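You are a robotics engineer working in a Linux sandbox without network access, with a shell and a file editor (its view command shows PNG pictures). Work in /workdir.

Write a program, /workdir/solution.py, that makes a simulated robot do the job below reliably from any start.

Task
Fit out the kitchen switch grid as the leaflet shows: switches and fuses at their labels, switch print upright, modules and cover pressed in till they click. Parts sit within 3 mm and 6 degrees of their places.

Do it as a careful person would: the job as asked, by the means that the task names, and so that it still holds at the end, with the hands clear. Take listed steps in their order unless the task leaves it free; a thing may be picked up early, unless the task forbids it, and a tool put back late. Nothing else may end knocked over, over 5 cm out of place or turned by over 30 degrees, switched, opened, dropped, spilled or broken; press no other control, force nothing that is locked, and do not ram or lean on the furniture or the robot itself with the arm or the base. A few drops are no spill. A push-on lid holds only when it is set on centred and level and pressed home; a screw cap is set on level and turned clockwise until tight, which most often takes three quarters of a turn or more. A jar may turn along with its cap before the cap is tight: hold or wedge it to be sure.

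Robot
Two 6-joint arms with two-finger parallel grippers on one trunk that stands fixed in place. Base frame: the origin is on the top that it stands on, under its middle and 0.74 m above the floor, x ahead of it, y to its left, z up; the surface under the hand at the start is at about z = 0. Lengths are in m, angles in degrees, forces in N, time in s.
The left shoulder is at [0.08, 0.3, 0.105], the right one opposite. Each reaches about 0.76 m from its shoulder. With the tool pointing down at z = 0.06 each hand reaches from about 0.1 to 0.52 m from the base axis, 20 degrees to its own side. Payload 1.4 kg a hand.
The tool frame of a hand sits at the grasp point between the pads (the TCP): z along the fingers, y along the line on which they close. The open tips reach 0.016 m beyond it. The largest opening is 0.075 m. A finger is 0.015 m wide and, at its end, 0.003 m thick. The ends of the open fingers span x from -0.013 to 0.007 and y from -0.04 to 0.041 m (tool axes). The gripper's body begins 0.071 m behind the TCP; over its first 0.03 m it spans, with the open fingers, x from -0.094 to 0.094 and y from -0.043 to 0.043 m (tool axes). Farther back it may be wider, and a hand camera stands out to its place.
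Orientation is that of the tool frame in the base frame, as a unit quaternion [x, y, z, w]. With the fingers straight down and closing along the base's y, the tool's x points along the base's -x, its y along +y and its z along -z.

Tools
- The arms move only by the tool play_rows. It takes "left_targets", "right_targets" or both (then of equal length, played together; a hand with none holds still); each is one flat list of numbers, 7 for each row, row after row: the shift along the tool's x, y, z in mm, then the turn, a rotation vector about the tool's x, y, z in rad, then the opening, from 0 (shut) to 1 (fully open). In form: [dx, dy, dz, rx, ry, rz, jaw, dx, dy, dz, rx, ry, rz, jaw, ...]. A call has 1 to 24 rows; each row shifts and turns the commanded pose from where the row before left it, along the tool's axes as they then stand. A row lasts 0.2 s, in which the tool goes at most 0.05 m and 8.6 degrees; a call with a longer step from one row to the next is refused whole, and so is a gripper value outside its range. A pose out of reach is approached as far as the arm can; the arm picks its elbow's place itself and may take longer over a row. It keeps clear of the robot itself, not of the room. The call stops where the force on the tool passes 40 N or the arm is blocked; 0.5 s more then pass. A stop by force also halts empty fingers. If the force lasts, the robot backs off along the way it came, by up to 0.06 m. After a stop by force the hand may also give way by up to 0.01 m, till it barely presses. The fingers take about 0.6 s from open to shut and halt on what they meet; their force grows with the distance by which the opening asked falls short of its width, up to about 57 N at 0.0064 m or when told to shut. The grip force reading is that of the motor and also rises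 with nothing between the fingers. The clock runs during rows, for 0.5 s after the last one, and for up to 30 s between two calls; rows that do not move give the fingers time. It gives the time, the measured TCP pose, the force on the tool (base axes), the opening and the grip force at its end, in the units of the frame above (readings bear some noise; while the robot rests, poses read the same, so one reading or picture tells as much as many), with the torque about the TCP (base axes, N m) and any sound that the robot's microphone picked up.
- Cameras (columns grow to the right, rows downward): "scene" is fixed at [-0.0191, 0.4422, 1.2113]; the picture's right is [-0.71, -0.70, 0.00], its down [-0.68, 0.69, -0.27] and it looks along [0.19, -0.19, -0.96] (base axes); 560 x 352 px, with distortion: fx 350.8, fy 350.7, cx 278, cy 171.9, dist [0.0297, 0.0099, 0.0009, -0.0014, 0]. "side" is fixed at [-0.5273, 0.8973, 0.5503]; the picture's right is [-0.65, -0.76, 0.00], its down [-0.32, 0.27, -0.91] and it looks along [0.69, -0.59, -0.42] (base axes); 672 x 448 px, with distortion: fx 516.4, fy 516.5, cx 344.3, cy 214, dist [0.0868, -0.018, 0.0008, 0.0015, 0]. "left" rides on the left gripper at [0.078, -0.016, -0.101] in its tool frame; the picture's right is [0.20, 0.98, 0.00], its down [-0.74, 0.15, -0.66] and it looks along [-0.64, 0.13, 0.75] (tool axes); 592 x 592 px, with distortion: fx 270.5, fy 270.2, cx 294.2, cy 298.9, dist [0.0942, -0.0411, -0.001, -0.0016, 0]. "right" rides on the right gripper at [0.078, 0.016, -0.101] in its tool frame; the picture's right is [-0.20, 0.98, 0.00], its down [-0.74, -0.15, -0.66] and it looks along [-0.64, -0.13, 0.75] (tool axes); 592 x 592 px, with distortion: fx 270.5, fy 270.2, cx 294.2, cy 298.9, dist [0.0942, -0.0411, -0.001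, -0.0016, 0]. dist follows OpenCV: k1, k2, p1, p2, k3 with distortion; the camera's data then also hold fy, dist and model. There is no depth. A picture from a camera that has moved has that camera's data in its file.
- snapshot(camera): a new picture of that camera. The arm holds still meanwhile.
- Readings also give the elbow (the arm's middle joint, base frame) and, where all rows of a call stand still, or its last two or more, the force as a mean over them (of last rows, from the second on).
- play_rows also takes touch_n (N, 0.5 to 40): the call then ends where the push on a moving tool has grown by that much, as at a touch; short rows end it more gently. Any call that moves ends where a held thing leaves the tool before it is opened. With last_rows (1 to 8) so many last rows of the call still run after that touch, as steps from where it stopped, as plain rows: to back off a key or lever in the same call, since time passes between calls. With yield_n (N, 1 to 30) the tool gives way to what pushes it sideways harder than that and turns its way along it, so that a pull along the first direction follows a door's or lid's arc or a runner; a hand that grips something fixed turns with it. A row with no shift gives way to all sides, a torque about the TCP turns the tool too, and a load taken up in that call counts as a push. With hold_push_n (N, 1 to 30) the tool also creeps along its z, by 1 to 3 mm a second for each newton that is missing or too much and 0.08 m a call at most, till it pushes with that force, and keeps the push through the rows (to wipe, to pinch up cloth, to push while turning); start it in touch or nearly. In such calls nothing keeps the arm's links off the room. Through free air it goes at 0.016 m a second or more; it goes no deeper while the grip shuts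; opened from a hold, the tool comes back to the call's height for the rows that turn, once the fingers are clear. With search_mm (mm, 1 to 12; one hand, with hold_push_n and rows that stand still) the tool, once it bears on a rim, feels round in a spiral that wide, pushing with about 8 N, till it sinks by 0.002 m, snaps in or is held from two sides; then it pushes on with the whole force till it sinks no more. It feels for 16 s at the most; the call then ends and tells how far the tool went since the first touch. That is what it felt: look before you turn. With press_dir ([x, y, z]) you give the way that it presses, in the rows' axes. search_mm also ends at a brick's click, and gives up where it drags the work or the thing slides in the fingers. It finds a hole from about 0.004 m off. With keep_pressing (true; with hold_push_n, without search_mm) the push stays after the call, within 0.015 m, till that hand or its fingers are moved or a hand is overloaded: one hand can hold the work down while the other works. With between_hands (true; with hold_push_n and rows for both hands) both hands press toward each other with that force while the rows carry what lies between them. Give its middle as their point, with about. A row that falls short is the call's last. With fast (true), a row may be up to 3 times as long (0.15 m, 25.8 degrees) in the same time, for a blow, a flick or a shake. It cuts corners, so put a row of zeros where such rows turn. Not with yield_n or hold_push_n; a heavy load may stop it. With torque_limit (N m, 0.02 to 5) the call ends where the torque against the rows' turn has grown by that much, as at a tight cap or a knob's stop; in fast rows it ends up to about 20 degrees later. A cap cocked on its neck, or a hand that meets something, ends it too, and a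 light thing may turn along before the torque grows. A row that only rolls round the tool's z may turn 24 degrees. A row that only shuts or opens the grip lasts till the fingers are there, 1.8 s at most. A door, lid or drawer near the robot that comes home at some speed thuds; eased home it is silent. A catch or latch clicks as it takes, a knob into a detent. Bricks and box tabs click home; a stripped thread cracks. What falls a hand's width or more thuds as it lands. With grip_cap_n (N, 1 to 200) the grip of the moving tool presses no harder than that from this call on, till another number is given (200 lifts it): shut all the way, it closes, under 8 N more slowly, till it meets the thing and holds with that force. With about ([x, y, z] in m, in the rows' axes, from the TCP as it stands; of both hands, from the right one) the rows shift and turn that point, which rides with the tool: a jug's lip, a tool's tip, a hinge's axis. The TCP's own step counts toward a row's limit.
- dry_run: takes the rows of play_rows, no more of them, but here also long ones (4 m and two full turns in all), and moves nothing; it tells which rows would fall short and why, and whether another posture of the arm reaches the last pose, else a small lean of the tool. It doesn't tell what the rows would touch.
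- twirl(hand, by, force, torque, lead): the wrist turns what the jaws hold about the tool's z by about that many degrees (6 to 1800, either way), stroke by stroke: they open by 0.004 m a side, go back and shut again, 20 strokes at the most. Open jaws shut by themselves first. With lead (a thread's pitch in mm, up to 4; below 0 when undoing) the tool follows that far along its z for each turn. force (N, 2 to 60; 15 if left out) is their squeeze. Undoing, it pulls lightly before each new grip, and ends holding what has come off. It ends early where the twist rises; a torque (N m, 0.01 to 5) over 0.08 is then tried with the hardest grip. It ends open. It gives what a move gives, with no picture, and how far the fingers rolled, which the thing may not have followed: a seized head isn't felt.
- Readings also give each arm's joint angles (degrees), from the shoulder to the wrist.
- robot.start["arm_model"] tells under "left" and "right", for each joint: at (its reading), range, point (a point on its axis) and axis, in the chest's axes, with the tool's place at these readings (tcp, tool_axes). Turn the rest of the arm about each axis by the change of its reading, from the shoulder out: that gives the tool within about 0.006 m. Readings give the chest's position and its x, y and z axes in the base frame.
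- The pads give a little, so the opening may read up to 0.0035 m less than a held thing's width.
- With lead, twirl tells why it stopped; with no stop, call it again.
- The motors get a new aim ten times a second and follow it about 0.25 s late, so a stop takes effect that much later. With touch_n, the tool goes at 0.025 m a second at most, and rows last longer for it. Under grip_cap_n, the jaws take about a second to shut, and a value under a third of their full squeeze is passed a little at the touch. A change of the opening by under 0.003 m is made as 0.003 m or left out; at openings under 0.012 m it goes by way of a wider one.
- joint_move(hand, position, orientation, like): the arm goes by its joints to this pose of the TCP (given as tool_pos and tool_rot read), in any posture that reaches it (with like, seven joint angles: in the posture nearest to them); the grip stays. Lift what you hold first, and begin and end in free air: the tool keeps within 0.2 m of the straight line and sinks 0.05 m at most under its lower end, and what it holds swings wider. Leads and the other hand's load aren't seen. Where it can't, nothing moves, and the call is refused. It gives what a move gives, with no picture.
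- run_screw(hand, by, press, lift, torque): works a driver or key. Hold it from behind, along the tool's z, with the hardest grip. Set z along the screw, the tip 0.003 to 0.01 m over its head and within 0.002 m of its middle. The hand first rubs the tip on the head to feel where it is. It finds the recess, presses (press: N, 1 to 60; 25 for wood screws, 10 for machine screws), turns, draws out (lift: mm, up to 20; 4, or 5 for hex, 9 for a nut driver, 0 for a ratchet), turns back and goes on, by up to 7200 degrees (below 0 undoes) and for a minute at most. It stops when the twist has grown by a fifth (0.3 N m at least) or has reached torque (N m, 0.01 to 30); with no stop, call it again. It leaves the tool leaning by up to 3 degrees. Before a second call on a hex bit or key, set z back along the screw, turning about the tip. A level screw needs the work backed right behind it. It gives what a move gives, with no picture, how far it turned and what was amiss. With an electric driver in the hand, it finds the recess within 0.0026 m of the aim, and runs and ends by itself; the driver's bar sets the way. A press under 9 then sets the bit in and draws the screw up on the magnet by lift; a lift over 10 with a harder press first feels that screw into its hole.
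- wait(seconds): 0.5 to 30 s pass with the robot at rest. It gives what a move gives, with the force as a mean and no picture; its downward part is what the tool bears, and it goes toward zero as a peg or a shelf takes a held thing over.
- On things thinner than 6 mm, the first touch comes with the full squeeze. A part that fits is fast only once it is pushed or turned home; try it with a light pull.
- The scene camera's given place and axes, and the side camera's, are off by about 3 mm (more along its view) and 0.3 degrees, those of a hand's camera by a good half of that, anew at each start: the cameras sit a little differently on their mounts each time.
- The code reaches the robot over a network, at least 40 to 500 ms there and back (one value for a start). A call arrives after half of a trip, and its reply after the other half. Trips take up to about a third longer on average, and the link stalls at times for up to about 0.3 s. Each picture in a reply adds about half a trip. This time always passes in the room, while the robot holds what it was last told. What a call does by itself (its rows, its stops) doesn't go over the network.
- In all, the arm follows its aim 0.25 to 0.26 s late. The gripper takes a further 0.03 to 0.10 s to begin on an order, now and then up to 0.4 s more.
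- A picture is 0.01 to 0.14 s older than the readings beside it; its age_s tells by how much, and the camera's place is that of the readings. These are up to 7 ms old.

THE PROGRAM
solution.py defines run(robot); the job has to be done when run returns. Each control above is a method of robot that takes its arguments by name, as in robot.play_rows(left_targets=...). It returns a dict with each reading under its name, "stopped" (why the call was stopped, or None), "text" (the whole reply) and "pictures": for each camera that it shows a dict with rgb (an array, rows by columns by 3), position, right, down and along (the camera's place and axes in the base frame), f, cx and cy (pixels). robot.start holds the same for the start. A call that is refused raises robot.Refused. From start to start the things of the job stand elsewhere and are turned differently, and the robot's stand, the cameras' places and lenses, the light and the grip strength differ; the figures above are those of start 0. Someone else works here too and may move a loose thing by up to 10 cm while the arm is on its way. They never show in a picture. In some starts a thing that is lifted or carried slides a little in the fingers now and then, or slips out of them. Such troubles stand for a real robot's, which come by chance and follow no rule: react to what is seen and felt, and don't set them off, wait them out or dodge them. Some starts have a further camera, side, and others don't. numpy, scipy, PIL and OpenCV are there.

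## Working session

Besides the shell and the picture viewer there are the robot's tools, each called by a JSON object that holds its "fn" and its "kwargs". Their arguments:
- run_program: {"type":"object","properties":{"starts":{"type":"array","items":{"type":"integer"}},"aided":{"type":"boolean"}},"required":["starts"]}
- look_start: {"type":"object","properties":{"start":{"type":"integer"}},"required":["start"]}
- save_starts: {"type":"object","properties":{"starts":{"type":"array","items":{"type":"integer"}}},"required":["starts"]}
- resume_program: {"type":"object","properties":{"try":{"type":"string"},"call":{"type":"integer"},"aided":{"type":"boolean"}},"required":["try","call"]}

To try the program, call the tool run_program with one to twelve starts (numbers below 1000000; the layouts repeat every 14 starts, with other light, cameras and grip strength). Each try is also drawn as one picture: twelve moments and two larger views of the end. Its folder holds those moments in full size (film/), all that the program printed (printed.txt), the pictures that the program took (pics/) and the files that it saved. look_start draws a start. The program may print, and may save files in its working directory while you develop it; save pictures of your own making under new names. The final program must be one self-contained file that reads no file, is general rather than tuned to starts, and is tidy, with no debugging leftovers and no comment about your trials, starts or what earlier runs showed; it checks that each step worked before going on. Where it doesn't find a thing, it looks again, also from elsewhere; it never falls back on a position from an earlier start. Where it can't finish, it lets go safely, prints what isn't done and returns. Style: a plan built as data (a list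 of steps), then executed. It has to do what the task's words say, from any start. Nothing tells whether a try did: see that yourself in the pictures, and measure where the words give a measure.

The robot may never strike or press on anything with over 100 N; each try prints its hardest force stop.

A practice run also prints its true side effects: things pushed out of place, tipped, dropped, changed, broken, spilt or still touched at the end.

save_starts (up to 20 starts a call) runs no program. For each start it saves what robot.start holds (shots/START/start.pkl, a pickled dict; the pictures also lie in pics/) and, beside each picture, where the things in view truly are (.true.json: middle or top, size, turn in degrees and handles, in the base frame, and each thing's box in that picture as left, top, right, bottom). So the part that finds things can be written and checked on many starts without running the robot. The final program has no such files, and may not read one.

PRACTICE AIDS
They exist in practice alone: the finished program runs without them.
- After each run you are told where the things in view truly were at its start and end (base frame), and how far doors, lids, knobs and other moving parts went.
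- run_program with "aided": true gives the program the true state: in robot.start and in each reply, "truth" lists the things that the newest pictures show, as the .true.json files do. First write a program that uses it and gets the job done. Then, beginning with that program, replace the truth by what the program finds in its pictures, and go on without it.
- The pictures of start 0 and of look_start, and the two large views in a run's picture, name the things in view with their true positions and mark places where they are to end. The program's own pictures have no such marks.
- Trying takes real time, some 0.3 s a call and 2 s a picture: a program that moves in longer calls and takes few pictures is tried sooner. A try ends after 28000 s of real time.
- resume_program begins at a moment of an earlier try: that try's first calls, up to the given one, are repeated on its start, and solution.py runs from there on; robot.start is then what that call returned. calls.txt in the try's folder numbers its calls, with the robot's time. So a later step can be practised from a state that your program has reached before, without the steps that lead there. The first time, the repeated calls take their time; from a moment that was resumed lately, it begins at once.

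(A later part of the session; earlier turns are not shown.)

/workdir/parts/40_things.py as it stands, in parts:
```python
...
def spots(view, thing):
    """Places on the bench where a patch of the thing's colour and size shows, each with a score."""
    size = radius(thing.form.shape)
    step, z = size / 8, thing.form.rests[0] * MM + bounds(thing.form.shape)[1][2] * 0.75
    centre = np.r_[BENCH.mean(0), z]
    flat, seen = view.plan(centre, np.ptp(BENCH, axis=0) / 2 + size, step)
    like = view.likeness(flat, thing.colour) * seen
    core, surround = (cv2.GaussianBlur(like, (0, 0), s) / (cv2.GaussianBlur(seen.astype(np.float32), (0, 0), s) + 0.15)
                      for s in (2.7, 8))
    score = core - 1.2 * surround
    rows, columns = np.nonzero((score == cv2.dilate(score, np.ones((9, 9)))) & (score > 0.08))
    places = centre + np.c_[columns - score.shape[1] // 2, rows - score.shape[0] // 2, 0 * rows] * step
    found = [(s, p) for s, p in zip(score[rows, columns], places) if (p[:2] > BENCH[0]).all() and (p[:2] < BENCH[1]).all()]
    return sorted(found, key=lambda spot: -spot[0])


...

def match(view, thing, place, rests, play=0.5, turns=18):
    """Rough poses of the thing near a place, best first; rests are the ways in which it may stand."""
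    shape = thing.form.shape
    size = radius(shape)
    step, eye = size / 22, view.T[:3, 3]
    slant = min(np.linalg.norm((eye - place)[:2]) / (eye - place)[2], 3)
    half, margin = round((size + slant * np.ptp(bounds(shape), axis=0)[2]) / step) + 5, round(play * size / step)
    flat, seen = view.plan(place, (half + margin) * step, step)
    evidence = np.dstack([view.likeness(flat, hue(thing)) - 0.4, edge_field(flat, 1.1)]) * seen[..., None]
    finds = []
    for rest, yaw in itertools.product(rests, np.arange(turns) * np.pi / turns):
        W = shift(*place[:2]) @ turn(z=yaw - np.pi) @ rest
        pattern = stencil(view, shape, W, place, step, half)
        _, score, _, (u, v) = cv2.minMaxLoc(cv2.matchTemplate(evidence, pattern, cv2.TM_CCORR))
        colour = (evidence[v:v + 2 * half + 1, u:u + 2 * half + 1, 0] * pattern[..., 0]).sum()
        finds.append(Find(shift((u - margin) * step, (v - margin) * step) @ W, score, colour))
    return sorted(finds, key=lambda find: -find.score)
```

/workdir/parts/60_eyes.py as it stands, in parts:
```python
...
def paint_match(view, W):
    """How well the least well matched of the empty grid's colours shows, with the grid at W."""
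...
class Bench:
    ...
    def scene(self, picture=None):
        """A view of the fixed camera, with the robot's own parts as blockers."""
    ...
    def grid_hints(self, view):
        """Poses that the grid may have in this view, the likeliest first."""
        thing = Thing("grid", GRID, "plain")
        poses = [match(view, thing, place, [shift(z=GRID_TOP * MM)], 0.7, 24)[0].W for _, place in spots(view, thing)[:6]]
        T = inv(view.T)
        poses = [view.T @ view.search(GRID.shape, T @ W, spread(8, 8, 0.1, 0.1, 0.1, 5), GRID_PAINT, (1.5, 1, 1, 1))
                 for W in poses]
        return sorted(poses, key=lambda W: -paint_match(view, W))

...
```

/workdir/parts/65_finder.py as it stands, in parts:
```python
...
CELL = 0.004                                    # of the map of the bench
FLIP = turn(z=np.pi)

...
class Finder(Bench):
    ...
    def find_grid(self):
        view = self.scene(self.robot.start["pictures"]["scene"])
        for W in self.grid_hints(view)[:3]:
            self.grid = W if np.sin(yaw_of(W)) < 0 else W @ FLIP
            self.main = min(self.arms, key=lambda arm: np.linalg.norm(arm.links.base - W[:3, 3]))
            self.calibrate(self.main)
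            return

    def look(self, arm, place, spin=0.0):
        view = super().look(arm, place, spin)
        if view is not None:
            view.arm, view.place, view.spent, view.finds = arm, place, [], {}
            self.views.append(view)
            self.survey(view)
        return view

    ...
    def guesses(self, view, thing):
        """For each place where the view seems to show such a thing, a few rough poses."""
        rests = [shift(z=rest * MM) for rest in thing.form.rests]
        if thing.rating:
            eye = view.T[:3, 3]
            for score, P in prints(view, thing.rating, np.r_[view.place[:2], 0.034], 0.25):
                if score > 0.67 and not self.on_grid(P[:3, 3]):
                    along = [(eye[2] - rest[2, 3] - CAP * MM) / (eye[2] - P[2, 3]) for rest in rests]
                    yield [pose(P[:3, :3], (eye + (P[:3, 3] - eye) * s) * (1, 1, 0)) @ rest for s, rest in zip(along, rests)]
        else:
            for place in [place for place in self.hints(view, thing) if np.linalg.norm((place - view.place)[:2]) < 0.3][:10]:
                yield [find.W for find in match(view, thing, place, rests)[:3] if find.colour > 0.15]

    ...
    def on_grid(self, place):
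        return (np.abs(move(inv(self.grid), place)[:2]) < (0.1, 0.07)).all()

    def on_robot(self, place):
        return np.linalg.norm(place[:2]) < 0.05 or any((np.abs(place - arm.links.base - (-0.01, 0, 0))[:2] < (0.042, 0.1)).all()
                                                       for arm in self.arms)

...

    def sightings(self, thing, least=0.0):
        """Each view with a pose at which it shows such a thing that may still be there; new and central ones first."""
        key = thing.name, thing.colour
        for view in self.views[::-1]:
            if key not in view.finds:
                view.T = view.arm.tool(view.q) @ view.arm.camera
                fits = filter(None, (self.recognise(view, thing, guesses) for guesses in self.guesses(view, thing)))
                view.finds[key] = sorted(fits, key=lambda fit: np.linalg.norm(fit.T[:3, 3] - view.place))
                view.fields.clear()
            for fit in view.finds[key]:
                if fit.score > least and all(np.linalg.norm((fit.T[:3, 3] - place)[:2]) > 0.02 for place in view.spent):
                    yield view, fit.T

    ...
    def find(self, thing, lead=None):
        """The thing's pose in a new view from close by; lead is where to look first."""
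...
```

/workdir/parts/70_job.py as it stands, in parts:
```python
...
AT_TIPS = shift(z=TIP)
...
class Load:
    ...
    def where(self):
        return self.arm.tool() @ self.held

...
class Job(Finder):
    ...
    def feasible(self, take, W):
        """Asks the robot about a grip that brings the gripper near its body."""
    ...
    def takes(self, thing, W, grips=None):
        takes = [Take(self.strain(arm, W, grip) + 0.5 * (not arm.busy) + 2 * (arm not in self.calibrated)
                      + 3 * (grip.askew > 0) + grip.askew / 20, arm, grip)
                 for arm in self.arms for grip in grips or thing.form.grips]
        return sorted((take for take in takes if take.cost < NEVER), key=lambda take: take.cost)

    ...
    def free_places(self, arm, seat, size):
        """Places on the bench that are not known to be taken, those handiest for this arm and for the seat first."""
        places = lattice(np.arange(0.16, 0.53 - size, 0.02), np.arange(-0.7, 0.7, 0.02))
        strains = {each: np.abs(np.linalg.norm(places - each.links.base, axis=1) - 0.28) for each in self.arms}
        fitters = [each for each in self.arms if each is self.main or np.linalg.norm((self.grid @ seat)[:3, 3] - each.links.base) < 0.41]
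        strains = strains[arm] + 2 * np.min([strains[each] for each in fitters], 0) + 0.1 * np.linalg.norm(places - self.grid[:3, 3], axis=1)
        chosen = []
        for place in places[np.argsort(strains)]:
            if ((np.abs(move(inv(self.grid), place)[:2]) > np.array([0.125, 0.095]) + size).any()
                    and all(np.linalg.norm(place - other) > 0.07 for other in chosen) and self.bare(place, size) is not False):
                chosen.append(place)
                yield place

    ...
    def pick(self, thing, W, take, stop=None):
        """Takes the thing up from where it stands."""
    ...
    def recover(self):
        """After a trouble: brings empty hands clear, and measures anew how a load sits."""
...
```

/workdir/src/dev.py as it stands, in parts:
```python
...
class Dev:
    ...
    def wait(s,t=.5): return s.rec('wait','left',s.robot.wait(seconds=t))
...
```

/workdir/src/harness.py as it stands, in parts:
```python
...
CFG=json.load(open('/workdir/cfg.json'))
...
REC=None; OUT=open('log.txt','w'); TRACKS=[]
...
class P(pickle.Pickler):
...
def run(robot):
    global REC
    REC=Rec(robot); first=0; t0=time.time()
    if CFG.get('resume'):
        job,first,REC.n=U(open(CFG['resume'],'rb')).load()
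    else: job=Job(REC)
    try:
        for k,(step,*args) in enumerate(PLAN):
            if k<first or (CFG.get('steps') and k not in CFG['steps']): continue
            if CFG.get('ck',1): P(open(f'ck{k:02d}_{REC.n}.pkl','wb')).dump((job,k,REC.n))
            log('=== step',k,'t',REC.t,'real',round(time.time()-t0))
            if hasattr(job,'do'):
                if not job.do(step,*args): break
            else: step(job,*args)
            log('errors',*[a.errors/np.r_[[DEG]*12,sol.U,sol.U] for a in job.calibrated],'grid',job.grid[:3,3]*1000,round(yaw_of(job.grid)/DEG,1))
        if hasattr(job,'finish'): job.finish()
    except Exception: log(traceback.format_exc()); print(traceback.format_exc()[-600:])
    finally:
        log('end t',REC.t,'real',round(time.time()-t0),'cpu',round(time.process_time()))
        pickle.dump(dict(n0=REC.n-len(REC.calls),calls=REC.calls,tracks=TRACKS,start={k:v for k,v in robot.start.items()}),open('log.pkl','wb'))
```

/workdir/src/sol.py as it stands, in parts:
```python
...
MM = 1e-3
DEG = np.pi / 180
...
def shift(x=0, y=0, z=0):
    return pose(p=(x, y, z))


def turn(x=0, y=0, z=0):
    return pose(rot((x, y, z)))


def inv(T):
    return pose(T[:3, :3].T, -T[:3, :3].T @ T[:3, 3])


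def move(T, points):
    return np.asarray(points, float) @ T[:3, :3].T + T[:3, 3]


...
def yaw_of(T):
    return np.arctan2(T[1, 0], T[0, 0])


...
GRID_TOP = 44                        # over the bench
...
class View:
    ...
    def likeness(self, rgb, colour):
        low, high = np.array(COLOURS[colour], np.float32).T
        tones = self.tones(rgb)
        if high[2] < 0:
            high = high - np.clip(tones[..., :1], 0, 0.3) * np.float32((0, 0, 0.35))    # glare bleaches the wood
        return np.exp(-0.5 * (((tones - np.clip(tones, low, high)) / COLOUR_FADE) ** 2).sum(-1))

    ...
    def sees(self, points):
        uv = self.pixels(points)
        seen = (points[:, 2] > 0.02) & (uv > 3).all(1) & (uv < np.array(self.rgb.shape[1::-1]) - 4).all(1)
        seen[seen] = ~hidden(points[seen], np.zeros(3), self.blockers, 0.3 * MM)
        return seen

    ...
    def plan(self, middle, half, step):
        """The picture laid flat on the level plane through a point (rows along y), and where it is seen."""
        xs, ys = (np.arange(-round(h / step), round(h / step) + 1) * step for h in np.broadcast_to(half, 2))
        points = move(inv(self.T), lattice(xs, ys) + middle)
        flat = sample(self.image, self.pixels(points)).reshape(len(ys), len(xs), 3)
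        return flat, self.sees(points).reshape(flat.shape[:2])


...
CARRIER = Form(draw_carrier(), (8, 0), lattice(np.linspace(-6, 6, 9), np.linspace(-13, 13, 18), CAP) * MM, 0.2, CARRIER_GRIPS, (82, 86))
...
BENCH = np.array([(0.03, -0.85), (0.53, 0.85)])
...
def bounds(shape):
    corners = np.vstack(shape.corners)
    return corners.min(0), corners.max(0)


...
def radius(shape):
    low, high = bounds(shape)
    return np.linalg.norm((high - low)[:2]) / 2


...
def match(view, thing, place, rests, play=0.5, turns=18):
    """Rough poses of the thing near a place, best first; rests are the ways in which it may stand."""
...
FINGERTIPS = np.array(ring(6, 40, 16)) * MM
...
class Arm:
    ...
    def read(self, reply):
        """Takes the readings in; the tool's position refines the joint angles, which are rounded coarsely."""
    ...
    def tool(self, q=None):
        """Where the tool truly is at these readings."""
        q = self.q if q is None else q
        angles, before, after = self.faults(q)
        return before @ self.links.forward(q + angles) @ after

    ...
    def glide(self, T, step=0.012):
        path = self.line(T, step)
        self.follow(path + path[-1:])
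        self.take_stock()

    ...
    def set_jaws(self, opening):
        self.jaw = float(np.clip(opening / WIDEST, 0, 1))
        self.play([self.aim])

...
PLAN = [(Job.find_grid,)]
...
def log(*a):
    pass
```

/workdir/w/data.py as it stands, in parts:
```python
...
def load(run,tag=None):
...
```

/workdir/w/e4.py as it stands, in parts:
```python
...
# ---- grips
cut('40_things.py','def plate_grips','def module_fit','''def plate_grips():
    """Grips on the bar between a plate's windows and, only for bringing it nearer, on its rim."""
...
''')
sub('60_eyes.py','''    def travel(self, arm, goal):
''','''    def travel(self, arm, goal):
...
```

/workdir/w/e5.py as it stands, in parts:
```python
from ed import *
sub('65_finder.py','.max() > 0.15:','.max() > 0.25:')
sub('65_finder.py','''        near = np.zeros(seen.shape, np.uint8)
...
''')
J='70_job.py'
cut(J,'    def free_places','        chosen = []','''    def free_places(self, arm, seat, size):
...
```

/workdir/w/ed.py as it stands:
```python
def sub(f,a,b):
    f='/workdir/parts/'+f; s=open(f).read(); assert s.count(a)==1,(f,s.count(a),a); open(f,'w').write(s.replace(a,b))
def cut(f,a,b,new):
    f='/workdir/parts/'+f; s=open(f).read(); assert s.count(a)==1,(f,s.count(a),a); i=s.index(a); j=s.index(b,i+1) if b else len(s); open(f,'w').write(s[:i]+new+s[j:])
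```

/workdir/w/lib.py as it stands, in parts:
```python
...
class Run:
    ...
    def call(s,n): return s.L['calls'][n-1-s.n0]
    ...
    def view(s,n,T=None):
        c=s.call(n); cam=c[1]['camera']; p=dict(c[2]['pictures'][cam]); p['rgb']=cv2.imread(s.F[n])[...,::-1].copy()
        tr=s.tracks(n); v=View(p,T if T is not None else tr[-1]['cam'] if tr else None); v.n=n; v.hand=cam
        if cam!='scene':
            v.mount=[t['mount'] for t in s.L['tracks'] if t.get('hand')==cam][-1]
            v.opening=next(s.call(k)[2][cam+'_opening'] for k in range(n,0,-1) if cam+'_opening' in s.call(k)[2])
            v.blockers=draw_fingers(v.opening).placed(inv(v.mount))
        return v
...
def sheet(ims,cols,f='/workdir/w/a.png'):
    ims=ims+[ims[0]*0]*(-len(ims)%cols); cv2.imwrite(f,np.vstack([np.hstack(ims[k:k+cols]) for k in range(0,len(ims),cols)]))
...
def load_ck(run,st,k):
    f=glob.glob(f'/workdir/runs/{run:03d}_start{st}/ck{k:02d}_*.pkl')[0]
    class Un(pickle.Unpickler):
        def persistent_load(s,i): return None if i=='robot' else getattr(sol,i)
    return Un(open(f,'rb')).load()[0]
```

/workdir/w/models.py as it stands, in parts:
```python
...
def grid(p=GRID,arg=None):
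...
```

View /workdir/w/a.png

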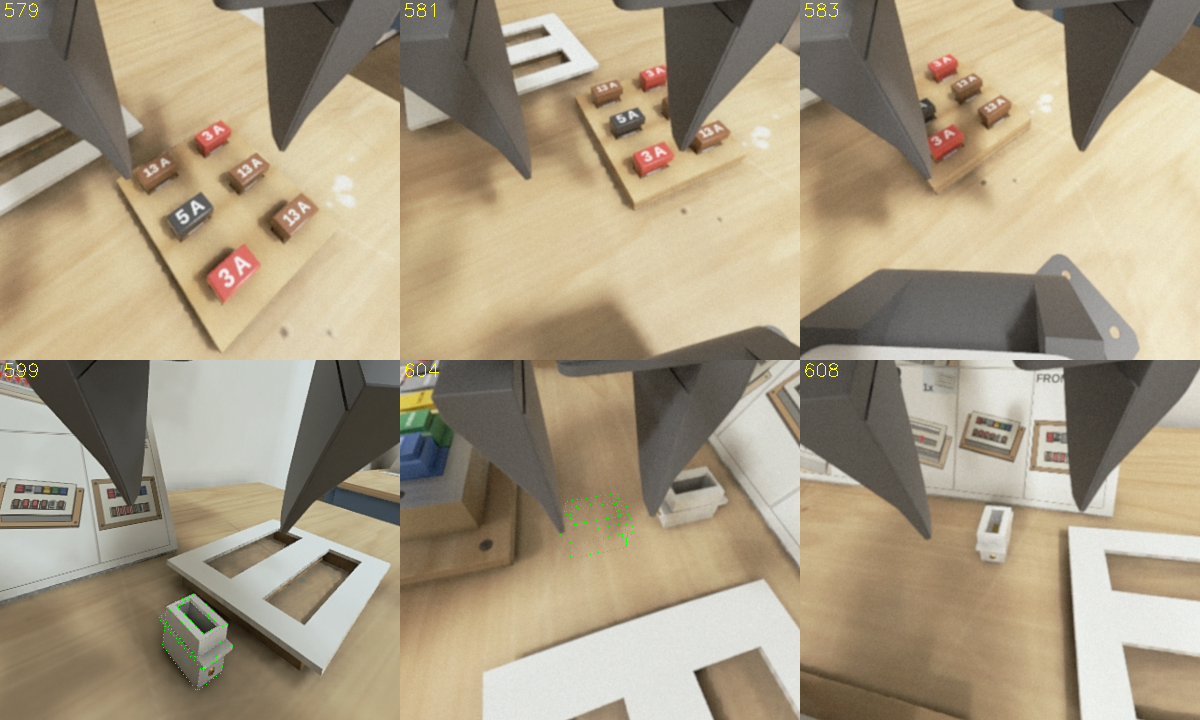

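```bash
cd /workdir/w && cat > mkset.py <<'E'
# regression set: (view, thing index, W) for things known to be in view
from lib import *
import re
out=[]
for run,st in ((19,1),(19,2),(19,3),(19,12),(20,16),(20,17),(20,20),(20,26),(15,4)):
    d=f'/workdir/runs/{run:03d}_start{st}'; ks=sorted(int(f.split('/ck')[1][:2]) for f in glob.glob(d+'/ck*.pkl'))
    try: job=load_ck(run,st,ks[-1])
    except Exception as e: print(run,st,e); continue
    R=Run(run,st); step=0; picks=[]; relayed=False
    for l in open(d+'/log.txt'):
        if '=== step' in l: step=int(l.split()[3]); first=True
        m=re.match(r'\[(\d+)\]\s+measure part \d+ ([\d.]+) .*array\(\[(.*)\]\), np.float64\((.*?)\)',l)
        if m and first: picks.append((step,int(m[1]),np.array([float(x) for x in m[3].split(',')])*MM,float(m[4])*DEG)); first=False
    views=[v for v in job.views if hasattr(v,'arm')]
    for v in views:
        v.T=v.arm.tool(v.q)@v.arm.camera; v.hand=v.arm.hand; v.fields={}
    for v in views: 
        v.grid=job.grid; v.known=[(k,shift(*p)@turn(z=y)) for k,n,p,y in picks if n>=v.n]
    for v in views: del v.arm; v.finds={}
    out+=views; print(run,st,len(views),len(picks))
pickle.dump(out,open('set.pkl','wb'))
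E
python mkset.py; ls -la set.pkl
```

```text
19 1 20 13
19 2 74 15
19 3 13 2
19 12 40 19
20 16 38 20
20 17 76 19
20 20 7 2
20 26 27 11
15 4 26 17
-rw-r--r-- 1 agent agent 338601619 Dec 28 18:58 set.pkl
```

```bash
cd /workdir/w && cat > t52.py <<'E'
from lib import *
views=pickle.load(open('set.pkl','rb'))
def spots2(view, thing):
    size = radius(thing.form.shape)
    step, z = size / 8, thing.form.rests[0] * MM + bounds(thing.form.shape)[1][2] * 0.75
    centre = np.r_[BENCH.mean(0), z]
    flat, seen = view.plan(centre, np.ptp(BENCH, axis=0) / 2 + size, step)
    like = view.likeness(flat, thing.colour) * seen
    core = cv2.GaussianBlur(like, (0, 0), 3.2) / (cv2.GaussianBlur(np.float32(seen), (0, 0), 3.2) + 0.15)
    round_it = np.sort([np.roll(core, (round(13 * np.sin(a)), round(13 * np.cos(a))), (0, 1)) for a in np.arange(12) * np.pi / 6], 0)
    score = core - 1.5*round_it[:9].mean(0)
    rows, columns = np.nonzero((score == cv2.dilate(score, np.ones((9, 9)))) & (score > 0.15))
    places = centre + np.c_[columns - score.shape[1] // 2, rows - score.shape[0] // 2, 0 * rows] * step
    found = [(s, p) for s, p in zip(score[rows, columns], places) if (p[:2] > BENCH[0]).all() and (p[:2] < BENCH[1]).all()]
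    return sorted(found, key=lambda spot: -spot[0])
res={}
for v in views:
    cache={}
    for k,W in v.known:
        th=PLAN[k][1]
        if th.form is CARRIER: continue
        if np.linalg.norm((W[:3,3]-v.place)[:2])>0.13: continue
        if v.sees(move(inv(v.T)@W,th.form.face)).mean()<0.8: continue
        for name,f in (('old',spots),('new',spots2)):
            if (name,th.colour,th.name) not in cache: cache[name,th.colour,th.name]=[p for s,p in f(v,th) if not (np.abs(move(inv(v.grid),p)[:2])<(0.1,0.07)).all() and np.linalg.norm((p-v.place)[:2])<.3]
            d=[np.linalg.norm((p-W[:3,3])[:2])/radius(th.form.shape) for p in cache[name,th.colour,th.name]]
            i=int(np.argmin(d)) if d else 99
            res.setdefault((th.name,name),[]).append((d[i] if d else 9,i,len(d)))
    v.__dict__.pop('image',None)
for k,r in sorted(res.items()):
    r=np.array(r); print(k,len(r),'within .5:',(r[:,0]<.5).mean().round(2),'.8:',(r[:,0]<.8).mean().round(2),'rank<10',((r[:,0]<.8)&(r[:,1]<10)).mean().round(2),'n',r[:,2].mean().round(1))
E
python t52.py
```

```text
('cover', 'new') 1 within .5: 1.0 .8: 1.0 rank<10 1.0 n 1.0
('cover', 'old') 1 within .5: 0.0 .8: 1.0 rank<10 1.0 n 1.0
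('fridge switch', 'new') 18 within .5: 1.0 .8: 1.0 rank<10 1.0 n 1.0
('fridge switch', 'old') 18 within .5: 1.0 .8: 1.0 rank<10 1.0 n 1.0
('fuse module', 'new') 112 within .5: 0.87 .8: 0.95 rank<10 0.71 n 13.0
('fuse module', 'old') 112 within .5: 0.75 .8: 0.95 rank<10 0.8 n 13.9
('hob switch', 'new') 8 within .5: 1.0 .8: 1.0 rank<10 1.0 n 7.2
('hob switch', 'old') 8 within .5: 0.88 .8: 1.0 rank<10 1.0 n 6.4
('hood switch', 'new') 15 within .5: 1.0 .8: 1.0 rank<10 1.0 n 9.7
('hood switch', 'old') 15 within .5: 0.87 .8: 1.0 rank<10 1.0 n 9.3
('locking frame', 'new') 3 within .5: 1.0 .8: 1.0 rank<10 1.0 n 1.0
('locking frame', 'old') 3 within .5: 1.0 .8: 1.0 rank<10 1.0 n 1.0
('microwave switch', 'new') 13 within .5: 0.92 .8: 1.0 rank<10 1.0 n 1.0
('microwave switch', 'old') 13 within .5: 1.0 .8: 1.0 rank<10 1.0 n 1.1
('oven switch', 'new') 9 within .5: 1.0 .8: 1.0 rank<10 1.0 n 1.0
('oven switch', 'old') 9 within .5: 1.0 .8: 1.0 rank<10 1.0 n 1.0
('washer switch', 'new') 16 within .5: 1.0 .8: 1.0 rank<10 1.0 n 1.0
('washer switch', 'old') 16 within .5: 1.0 .8: 1.0 rank<10 1.0 n 1.0
```

```bash
cd /workdir/w && python - <<'E'
from ed import *
cut('40_things.py','''    core, surround = (cv2''','''    rows, columns = np.nonzero((score == cv2.dilate(score, np.ones((9, 9))))''','''    core = cv2.GaussianBlur(like, (0, 0), 3.2) / (cv2.GaussianBlur(np.float32(seen), (0, 0), 3.2) + 0.15)
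    surround = [np.roll(core, (round(13 * np.sin(a)), round(13 * np.cos(a))), (0, 1)) for a in np.arange(12) * np.pi / 6]
    score = core - 1.5 * np.sort(surround, 0)[:9].mean(0)
''')
sub('40_things.py','(score > 0.08))','(score > 0.15))')
sub('40_things.py','play=0.5, turns=18','play=0.75, turns=18')
sub('60_eyes.py','[shift(z=GRID_TOP * MM)], 0.7, 24)','[shift(z=GRID_TOP * MM)], 24)')
sub('40_things.py','rests, play=0.75, turns=18','rests, turns=18')
sub('40_things.py','round(play * size / step)','round(0.75 * size / step)')
sub('65_finder.py','''            for place in [place for place in self.hints(view, thing) if np.linalg.norm((place - view.place)[:2]) < 0.3][:10]:
''','''            for place in self.hints(view, thing, view.place)[:10]:
''')
cut('65_finder.py','    def on_robot(self','    def sightings','''    def on_bench(self, place):
        """Whether the place is in the working area round the grid, and neither on the grid nor on the robot."""
        feet = any((np.abs(place - arm.links.base - (-0.01, 0, 0))[:2] < (0.042, 0.1)).all() for arm in self.arms)
        return (abs(place[1] - self.grid[1, 3]) < WORKING_AREA and np.linalg.norm(place[:2]) > 0.05
                and not feet and not self.on_grid(place))

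    def hints(self, view, thing, near=None):
        """Places where the thing's colour shows: the clearest first, or those near a point."""
        found = [(score, place) for score, place in spots(view, thing) if self.on_bench(place)]
        if near is None:
            return [place for _, place in found]
        found = [(np.linalg.norm((place - near)[:2]) - 0.1 * score, place) for score, place in found]
        return [place for distance, place in sorted(found, key=lambda spot: spot[0]) if distance < 0.25]

''')
sub('65_finder.py','''FLIP = turn''','''WORKING_AREA = 0.57                             # to either side of the grid
FLIP = turn''')
sub('70_job.py','''            if ((np.abs(move(inv(self.grid), place)[:2]) > np.array([0.125, 0.095]) + size).any()
''','''            if (self.on_bench(place) and (np.abs(move(inv(self.grid), place)[:2]) > np.array([0.125, 0.095]) + size).any()
''')
E
cd .. && python build.py && cd w && cat > t53.py <<'E'
from lib import *
import types
for s in range(14):
    st=pickle.load(open(f'/workdir/shots/{s}/start.pkl','rb')); job=Job(types.SimpleNamespace(start=st))
    v=job.scene(st['pictures']['scene']); H=job.grid_hints(v)
    print(s,[(W[:2,3].round(3).tolist(),round(yaw_of(W)/DEG),round(float(paint_match(v,W)),2)) for W in H[:2]])
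E
python t53.py
python - <<'E'
s=open('/workdir/src/harness.py').read()
s=s.replace("    try:\n        for k,(step","    try:\n        if CFG.get('script'):\n            exec(open(CFG['script']).read(),dict(globals(),job=job,robot=REC)); return\n        for k,(step")
open('/workdir/src/harness.py','w').write(s)
E
cat > drops.py <<'E'
rng=np.random.default_rng(int(robot.start['left_tool_pos'][0]*1e4))
job.find_grid(); data=[]
def save():
    P(open('drops.pkl','wb')).dump((job,data))
for k in (1,13,7,2,14,8,3,17,9,15,5,10,16,18,19,21):
    thing=PLAN[k][1]
    try:
        W=job.find(thing); take=next(t for t in job.takes(thing,W,[g for g in thing.form.grips if not g.askew and abs(g.lean)<31]) if job.feasible(t,W))
        job.pick(thing,W,take); arm=take.arm
        T=shift(z=0.045)@arm.tool(); arm.glide(T)
        if k<19:
            with suppress(Trouble): arm.glide(T@AT_TIPS@turn(*rng.normal(0,1,3)*(7*DEG,16*DEG,0))@inv(AT_TIPS))
        place=job.load.where()[:3,3]*(1,1,0)
        arm.set_jaws(0.06); job.load=None; arm.outline=FINGERTIPS; robot.wait(seconds=1); n=robot.n
        views=[v for v in (job.look(arm,place,spin*DEG) for spin in (0,70,-70)) if v is not None]
        data.append((k,place,n,views,robot.truth)); log('dropped',k,place,n,[v.n for v in views]); save()
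        P(open(f'ck{k:02d}_{robot.n}.pkl','wb')).dump((job,k,robot.n))
    except (Trouble,StopIteration) as e:
        log('TROUBLE',k,e); job.load=None; job.recover()
E
echo '{"script":"/workdir/w/drops.py"}' > ../cfg.json
```

```text
1698 lines
0 [([0.259, 0.3], -90, 0.61), ([0.09, 0.304], -91, 0.35)]
1 [([0.27, 0.301], -90, 0.71), ([0.094, 0.304], -88, 0.3)]
2 [([0.266, 0.197], -88, 0.68), ([0.097, 0.299], -90, 0.31)]
3 [([0.264, -0.004], -90, 0.82), ([0.127, -0.505], -66, 0.26)]
4 [([0.264, -0.184], -91, 0.65), ([0.403, 0.105], -93, 0.26)]
5 [([0.266, 0.304], -90, 0.75), ([0.086, 0.308], -88, 0.36)]
6 [([0.263, -0.198], -91, 0.72), ([0.091, -0.293], -89, 0.26)]
7 [([0.263, 0.301], -90, 0.65), ([0.094, 0.293], -91, 0.34)]
8 [([0.264, -0.201], -91, 0.78), ([0.094, 0.278], -92, 0.31)]
9 [([0.254, 0.191], -89, 0.6), ([0.091, 0.295], -90, 0.27)]
10 [([0.264, 0.306], -91, 0.52), ([0.1, 0.309], -90, 0.34)]
11 [([0.267, 0.286], -90, 0.61), ([0.096, 0.284], -89, 0.37)]
12 [([0.269, 0.305], -90, 0.62), ([0.099, 0.308], -85, 0.36)]
13 [([0.262, 0.302], -90, 0.73), ([0.088, 0.288], -91, 0.38)]
```

{"fn": "run_program", "kwargs": {"starts": [5,8], "aided": true}}

```text
start 5: the program ran to its end; ended at 590 s after 300 calls; force stops 0; side effects: none; picture: runs/021_start5/film.png
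truly, at the start (base frame, m): thirteen amp fuse carrier middle [0.169, -0.147, 0.023], turned 159.0 degrees; three amp fuse carrier middle [0.147, -0.076, 0.023], turned 159.0 degrees; three amp fuse carrier middle [0.212, -0.164, 0.023], turned 159.0 degrees; thirteen amp fuse carrier middle [0.233, -0.11, 0.023], turned 159.0 degrees; five amp fuse carrier middle [0.19, -0.093, 0.023], turned 159.0 degrees; thirteen amp fuse carrier middle [0.126, -0.13, 0.023], turned 159.0 degrees; locking frame middle [0.417, 0.592, 0.018], turned -90.0 degrees; oven switch module middle [0.27, 0.532, 0.019], turned -93.0 degrees; hob switch module middle [0.134, 0.482, 0.019], turned -65.0 degrees; hood switch module middle [0.271, 0.596, 0.019], turned -115.0 degrees; microwave switch module middle [0.181, 0.607, 0.019], turned -108.0 degrees; fridge switch module middle [0.166, 0.548, 0.019], turned -128.0 degrees; washer switch module middle [0.289, 0.47, 0.019], turned -103.0 degrees; fuse module middle [0.156, 0.123, 0.017], turned -97.0 degrees; fuse module middle [0.07, 0.092, 0.017], turned -94.0 degrees; fuse module middle [0.148, 0.001, 0.017], turned -107.0 degrees
truly, at the end (base frame, m): thirteen amp fuse carrier middle [0.169, -0.146, 0.023], turned 159.0 degrees; three amp fuse carrier middle [0.188, -0.071, 0.025], turned -112.0 degrees; three amp fuse carrier middle [0.212, -0.163, 0.023], turned 159.0 degrees; thirteen amp fuse carrier middle [0.221, -0.099, 0.025], turned 152.0 degrees; five amp fuse carrier middle [0.239, 0.034, 0.015], turned -167.0 degrees; thirteen amp fuse carrier middle [0.126, -0.129, 0.023], turned 159.0 degrees; locking frame middle [0.417, 0.592, 0.018], turned -90.0 degrees; oven switch module middle [0.227, 0.466, 0.012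], turned -172.0 degrees; hob switch module middle [0.147, 0.55, 0.012], turned -170.0 degrees; hood switch module middle [0.271, 0.596, 0.019], turned -115.0 degrees; microwave switch module middle [0.181, 0.611, 0.019], turned -106.0 degrees; fridge switch module middle [0.188, 0.564, 0.012], turned -94.0 degrees; washer switch module middle [0.289, 0.47, 0.019], turned -103.0 degrees; fuse module middle [0.15, 0.135, 0.017], turned -80.0 degrees; fuse module middle [-0.025, 0.128, 0.012], turned 81.0 degrees; fuse module middle [0.054, -0.069, 0.022], turned 91.0 degrees
19, in <module>
  File "/workdir/src/sol.py", line 1658, in recover
    self.let_go(arm)
    ~~~~~~~~~~~^^^^^
  File "/workdir/src/sol.py", line 1480, in let_go
    arm.glide(shift(z=APPROACH) @ arm.tool())
    ~~~~~~~~~^^^^^^^^^^^^^^^^^^^^^^^^^^^^^^^^
  File "/workdir/src/sol.py", line 893, in glide
    self.follow(path + path[-1:])
    ~~~~~~~~~~~^^^^^^^^^^^^^^^^^^
  File "/workdir/src/sol.py", line 872, in follow
    self.play(aims)
    ~~~~~~~~~^^^^^^
  File "/workdir/src/sol.py", line 862, in play
    raise Trouble(reply["stopped"] or "the arm fell short")
sol.Trouble: the arm fell short

start 8: the program ran to its end; ended at 738 s after 362 calls; force stops 0; side effects: sg fuse5 on the floor; picture: runs/021_start8/film.png
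truly, at the start (base frame, m): thirteen amp fuse carrier middle [0.242, -0.665, 0.023], turned -178.0 degrees; three amp fuse carrier middle [0.194, -0.609, 0.023], turned -178.0 degrees; three amp fuse carrier middle [0.288, -0.663, 0.023], turned -178.0 degrees; thirteen amp fuse carrier middle [0.286, -0.605, 0.023], turned -178.0 degrees; five amp fuse carrier middle [0.24, -0.607, 0.023], turned -178.0 degrees; thirteen amp fuse carrier middle [0.196, -0.667, 0.023], turned -178.0 degrees; locking frame middle [0.486, 0.081, 0.018], turned -77.0 degrees; oven switch module middle [0.305, 0.044, 0.019], turned -72.0 degrees; hob switch module middle [0.161, -0.044, 0.019], turned -65.0 degrees; hood switch module middle [0.273, 0.131, 0.019], turned -100.0 degrees; microwave switch module middle [0.092, -0.024, 0.019], turned -40.0 degrees; fridge switch module middle [0.147, 0.047, 0.019], turned -85.0 degrees; washer switch module middle [0.295, -0.021, 0.019], turned -78.0 degrees; fuse module middle [0.144, -0.388, 0.017], turned -74.0 degrees; fuse module middle [0.124, -0.461, 0.017], turned -86.0 degrees; fuse module middle [0.185, -0.537, 0.017], turned -98.0 degrees
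truly, at the end (base frame, m): thirteen amp fuse carrier middle [0.273, -0.711, 0.007], turned 88.0 degrees; three amp fuse carrier middle [0.096, -0.612, 0.007], turned -161.0 degrees; three amp fuse carrier middle [0.309, -0.767, 0.007], turned 33.0 degrees; thirteen amp fuse carrier middle [0.286, -0.605, 0.023], turned -178.0 degrees; five amp fuse carrier middle [0.24, -0.605, 0.023], turned -178.0 degrees; thirteen amp fuse carrier middle [0.434, -0.866, -0.733], turned 93.0 degrees; locking frame middle [0.482, 0.075, 0.018], turned -78.0 degrees; oven switch module middle [0.206, 0.126, 0.012], turned 1.0 degrees; hob switch module middle [0.1, -0.128, 0.012], turned 122.0 degrees; hood switch module middle [0.273, 0.131, 0.019], turned -100.0 degrees; microwave switch module middle [0.092, -0.024, 0.019], turned -40.0 degrees; fridge switch module middle [0.019, 0.083, 0.012], turned -80.0 degrees; washer switch module middle [0.295, -0.021, 0.019], turned -78.0 degrees; fuse module middle [0.144, -0.388, 0.017], turned -74.0 degrees; fuse module middle [0.224, -0.488, 0.012], turned 132.0 degrees; fuse module middle [0.195, -0.554, 0.012], turned -26.0 degrees
```

```bash
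cd /workdir/w && grep -h "dropped\|TROUBLE" ../runs/021_start5/log.txt ../runs/021_start8/log.txt | cut -c1-110; cat >> lib.py <<'E'
def load_pk(f):
    class Un(pickle.Unpickler):
        def persistent_load(s,i): return None if i=='robot' else getattr(sol,i)
    return Un(open(f,'rb')).load()
E
python - <<'E'
from lib import *
ims=[]
for st in (5,8):
    job,data=load_pk(f'/workdir/runs/021_start{st}/drops.pkl')
    for k,place,n,views,truth in data:
        v=views[0]; im=cv2.resize(v.rgb[::-1,::-1,::-1][170:,40:560],None,fx=.5,fy=.5,interpolation=cv2.INTER_AREA); cv2.putText(im,f'{st}:{k}',(3,16),0,.6,(0,255,255),1); ims.append(im)
sheet(ims,6)
E
```

```text
[40] dropped 1 [0.27 0.54 0.  ] 33 [35, 37, 40]
[62] dropped 13 [ 0.23 -0.11  0.  ] 55 [57, 59, 62]
[83] dropped 7 [ 0.25 -0.    0.  ] 76 [78, 80, 83]
[111] dropped 2 [0.13 0.48 0.  ] 104 [106, 108, 111]
[134] dropped 14 [ 0.15 -0.08  0.  ] 127 [129, 131, 134]
[156] dropped 8 [ 0.13 -0.    0.  ] 149 [151, 153, 156]
[158] TROUBLE 3 
[181] dropped 17 [ 0.19 -0.1   0.  ] 174 [176, 178, 181]
[203] dropped 9 [0.21 0.07 0.  ] 196 [198, 200, 203]
[225] dropped 15 [ 0.15 -0.08  0.  ] 218 [220, 222, 225]
[265] TROUBLE 5 the fridge switch is not to be seen
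[297] dropped 10 [0.06 0.1  0.  ] 290 [292, 294, 297]
[298] TROUBLE 16 the arm fell short
[38] dropped 1 [0.31 0.05 0.  ] 31 [33, 35, 38]
[61] dropped 13 [ 0.25 -0.67  0.  ] 54 [56, 58, 61]
[82] dropped 7 [ 0.27 -0.53  0.  ] 75 [77, 79, 82]
[107] dropped 2 [ 0.16 -0.05  0.  ] 100 [102, 104, 107]
[135] dropped 14 [ 0.2  -0.61  0.  ] 128 [130, 132, 135]
[157] dropped 8 [ 0.2  -0.54  0.  ] 150 [152, 154, 157]
[162] TROUBLE 3 the hood switch is no longer where it was
[185] dropped 17 [ 0.25 -0.61  0.  ] 178 [180, 182, 185]
[208] dropped 9 [ 0.19 -0.46  0.  ] 200 [203, 205, 208]
[229] dropped 15 [ 0.29 -0.66  0.  ] 222 [224, 226, 229]
[253] dropped 5 [0.16 0.12 0.  ] 246 [248, 250, 253]
[275] dropped 10 [ 0.13 -0.48  0.  ] 268 [270, 272, 275]
[295] dropped 16 [ 0.21 -0.67  0.  ] 288 [290, 292, 295]
[318] dropped 18 [ 0.28 -0.73  0.  ] 311 [313, 315, 318]
[342] dropped 19 [0.48 0.08 0.  ] 335 [337, 339, 342]
[362] dropped 21 [ 0.42 -0.53  0.  ] 355 [357, 359, 362]
```

View /workdir/w/a.png

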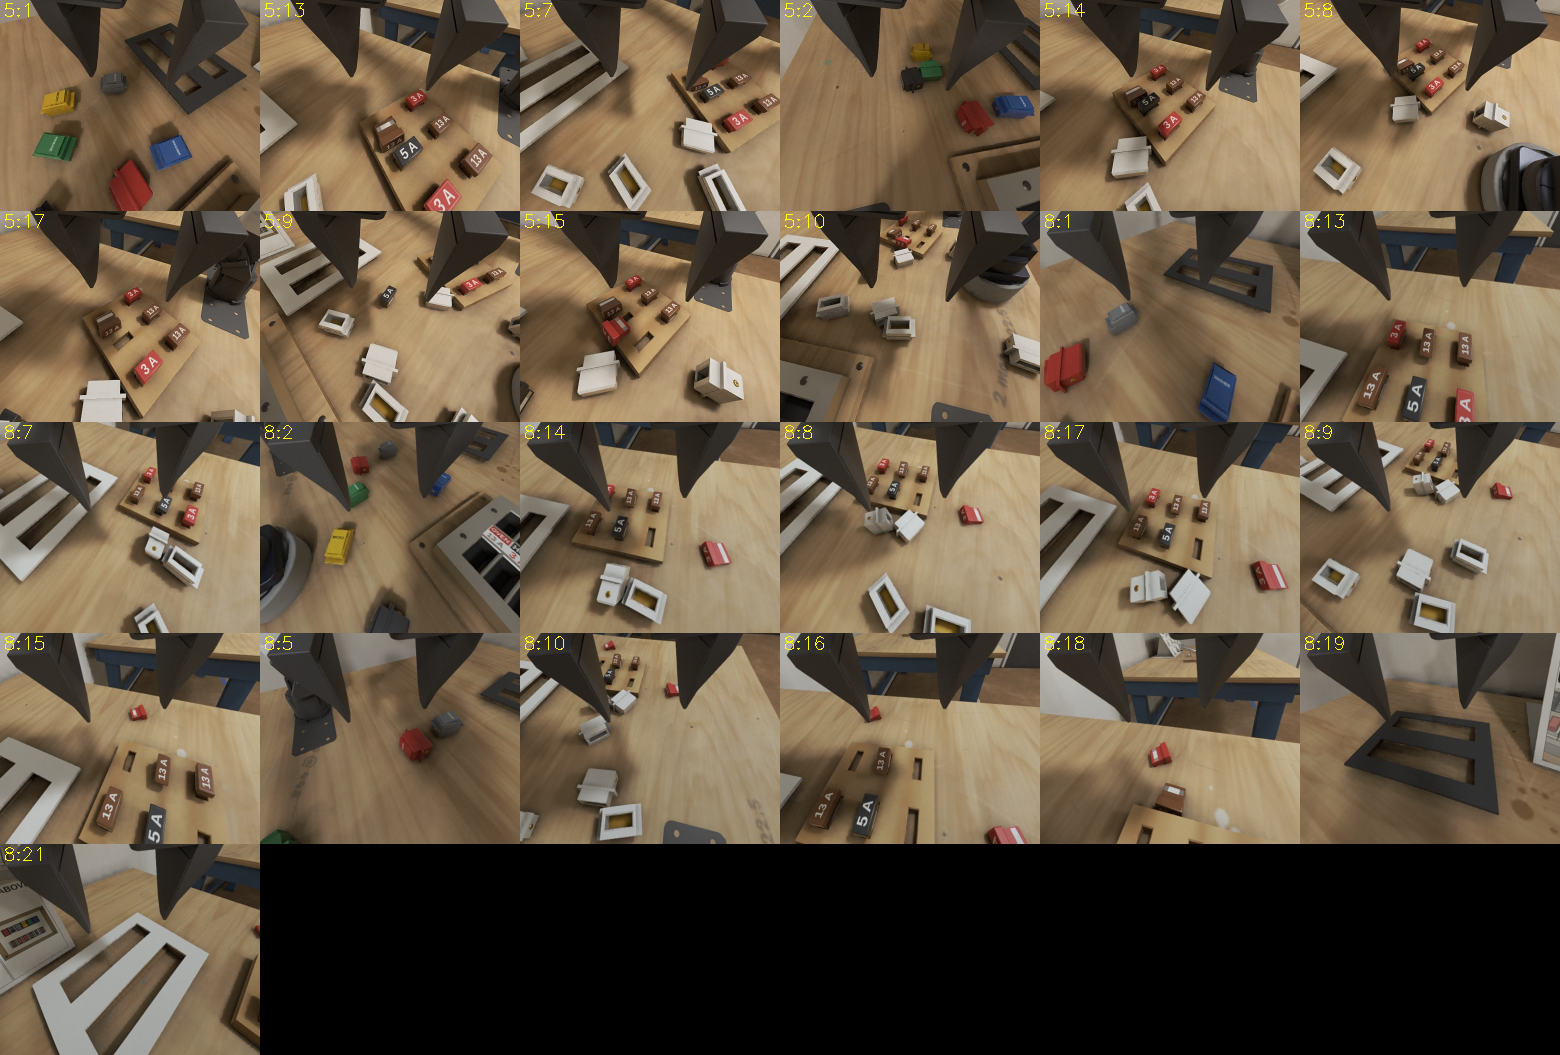

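```bash
cd /workdir/w && python - <<'E'
from lib import *
job,data=load_pk(f'/workdir/runs/021_start5/drops.pkl')
t=data[-1][4]; print(type(t),len(t)); 
for x in (t if isinstance(t,list) else t.values()):
    if isinstance(x,list):
        for y in x: print(str(y)[:220])
    else: print(str(x)[:220])
E
sed -n '/dropped 8/,/TROUBLE 3/p' ../runs/021_start5/log.txt | cut -c1-150 | tail -5;  sed -n '/dropped 8/,/TROUBLE 3/p' ../runs/021_start8/log.txt | cut -c1-150 | tail -7; python - <<'E'
from lib import *
R=Run(21,5)
for n in range(291,301):
    c=R.call(n)
    if c[0]!='snapshot' and isinstance(c[2],dict): print(n,c[0],list(c[1])[0],c[2].get('left_tool_pos'),c[2].get('left_joint angles'),c[2]['text'].split('\n')[-1][:330])
E
```

```text
<class 'list'> 16
{'name': 'thirteen amp fuse carrier', 'centre': [0.169, -0.146, 0.023], 'size': [0.016, 0.031, 0.03], 'yaw': 159.0, 'tilt': 0, 'foot_top_z': [0.008, 0.038]}
{'name': 'three amp fuse carrier', 'centre': [0.188, -0.071, 0.025], 'size': [0.016, 0.031, 0.03], 'yaw': -112.0, 'tilt': 81, 'foot_top_z': [0.015, 0.035]}
{'name': 'three amp fuse carrier', 'centre': [0.212, -0.163, 0.023], 'size': [0.016, 0.031, 0.03], 'yaw': 159.0, 'tilt': 0, 'foot_top_z': [0.008, 0.038]}
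{'name': 'thirteen amp fuse carrier', 'centre': [0.221, -0.099, 0.025], 'size': [0.016, 0.031, 0.03], 'yaw': 152.0, 'tilt': 81, 'foot_top_z': [0.015, 0.035]}
{'name': 'five amp fuse carrier', 'centre': [0.239, 0.034, 0.015], 'size': [0.016, 0.031, 0.03], 'yaw': -167.0, 'tilt': 0, 'foot_top_z': [0.0, 0.03]}
{'name': 'thirteen amp fuse carrier', 'centre': [0.126, -0.129, 0.023], 'size': [0.016, 0.031, 0.03], 'yaw': 159.0, 'tilt': 0, 'foot_top_z': [0.008, 0.038]}
{'name': 'locking frame', 'centre': [0.417, 0.592, 0.018], 'size': [0.2, 0.142, 0.004], 'yaw': -90.0, 'tilt': 0, 'foot_top_z': [0.016, 0.02]}
{'name': 'oven switch module', 'centre': [0.227, 0.466, 0.012], 'size': [0.025, 0.046, 0.038], 'yaw': -172.0, 'tilt': 84, 'foot_top_z': [-0.002, 0.027]}
{'name': 'hob switch module', 'centre': [0.147, 0.55, 0.012], 'size': [0.025, 0.046, 0.038], 'yaw': -170.0, 'tilt': 84, 'foot_top_z': [-0.002, 0.027]}
{'name': 'hood switch module', 'centre': [0.271, 0.596, 0.019], 'size': [0.025, 0.046, 0.038], 'yaw': -115.0, 'tilt': 0, 'foot_top_z': [0.0, 0.039]}
{'name': 'microwave switch module', 'centre': [0.181, 0.611, 0.019], 'size': [0.025, 0.046, 0.038], 'yaw': -106.0, 'tilt': 0, 'foot_top_z': [0.0, 0.039]}
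{'name': 'fridge switch module', 'centre': [0.188, 0.564, 0.012], 'size': [0.025, 0.046, 0.038], 'yaw': -94.0, 'tilt': 84, 'foot_top_z': [-0.002, 0.027]}
{'name': 'washer switch module', 'centre': [0.289, 0.47, 0.019], 'size': [0.025, 0.046, 0.038], 'yaw': -103.0, 'tilt': 0, 'foot_top_z': [0.0, 0.039]}
{'name': 'fuse module', 'centre': [0.15, 0.135, 0.017], 'size': [0.025, 0.046, 0.034], 'yaw': -80.0, 'tilt': 0, 'foot_top_z': [0.0, 0.034]}
{'name': 'fuse module', 'centre': [-0.025, 0.128, 0.012], 'size': [0.025, 0.046, 0.034], 'yaw': 81.0, 'tilt': 84, 'foot_top_z': [-0.002, 0.026]}
{'name': 'fuse module', 'centre': [0.054, -0.069, 0.022], 'size': [0.025, 0.046, 0.034], 'yaw': 91.0, 'tilt': 77, 'foot_top_z': [-0.004, 0.048]}
[158]   genuine 158 hood switch grey [ 0.2  -0.09] [ 0.29  0.37 -1.23 -0.09  0.  ]
[158]   genuine 158 hood switch grey [ 0.18 -0.03] [ 0.24  0.51  0.28 -0.17  0.  ]
[158]   genuine 158 hood switch grey [0.02 0.11] [ 0.58  0.11 -0.77 -0.2   0.  ]
[158]   measure part 158 0.25 [ 3.42 -0.35  0.85  0.09 -0.04 -0.09] ('at', array([ 53.53, -70.76,   2.13]), np.float64(88.8))
[158] TROUBLE 3 
[160]   genuine 160 hood switch grey [ 0.24 -0.54] [ 0.24  0.56  0.17 -0.16  0.  ]
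[160]   genuine 160 hood switch grey [ 0.25 -0.61] [ 0.3   0.4  -0.72 -0.13  0.  ]
[160]   genuine 160 hood switch grey [ 0.2  -0.46] [ 0.46  0.53 -1.06  0.07  1.  ]
[160]   genuine 160 hood switch grey [ 0.36 -0.6 ] [ 0.29  0.39  0.36 -0.18  0.  ]
[160]   measure part 160 0.24 [-0.43  0.44  0.36 -0.02 -0.13  1.25] ('at', array([ 244.13, -542.58,    0.53]), np.float64(-60.0))
[162]   measure part 162 0.19 [ 0.06 -0.01  0.71  0.02  0.01  0.21] 
[162] TROUBLE 3 the hood switch is no longer where it was
291 play_rows left_targets [0.1369, 0.1126, 0.1261] [71.0, -8.7, 0.0, 111.9, 74.4, 88.0, -23.6] chest axes: [[1.0, 0.0, 0.0], [0.0, 1.0, 0.0], [0.0, 0.0, 1.0]]
293 play_rows left_targets [0.0554, 0.1464, 0.1307] [77.1, -24.2, 0.0, 122.2, 78.9, 88.6, 52.2] chest axes: [[1.0, 0.0, 0.0], [0.0, 1.0, 0.0], [0.0, 0.0, 1.0]]
295 play_rows left_targets [0.0542, 0.1848, 0.1277] [97.3, -28.9, 0.0, 124.8, 80.5, 88.7, -16.6] chest axes: [[1.0, 0.0, 0.0], [0.0, 1.0, 0.0], [0.0, 0.0, 1.0]]
296 play_rows left_targets [0.0513, 0.1729, 0.1278] [108.6, -30.5, 0.0, 125.7, 81.8, 88.6, -55.5] chest axes: [[1.0, 0.0, 0.0], [0.0, 1.0, 0.0], [0.0, 0.0, 1.0]]
298 play_rows left_targets [0.0482, 0.0573, 0.1722] [97.6, -4.3, 0.0, 97.2, 80.0, 88.3, -35.5] chest axes: [[1.0, 0.0, 0.0], [0.0, 1.0, 0.0], [0.0, 0.0, 1.0]]
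299 play_rows left_targets [0.0482, 0.0572, 0.1722] [97.6, -4.3, 0.0, 97.2, 80.0, 88.3, -35.5] chest axes: [[1.0, 0.0, 0.0], [0.0, 1.0, 0.0], [0.0, 0.0, 1.0]]
300 play_rows left_targets [0.0482, 0.0572, 0.1723] [97.6, -4.2, 0.0, 97.2, 80.0, 88.3, -35.5] chest axes: [[1.0, 0.0, 0.0], [0.0, 1.0, 0.0], [0.0, 0.0, 1.0]]
```

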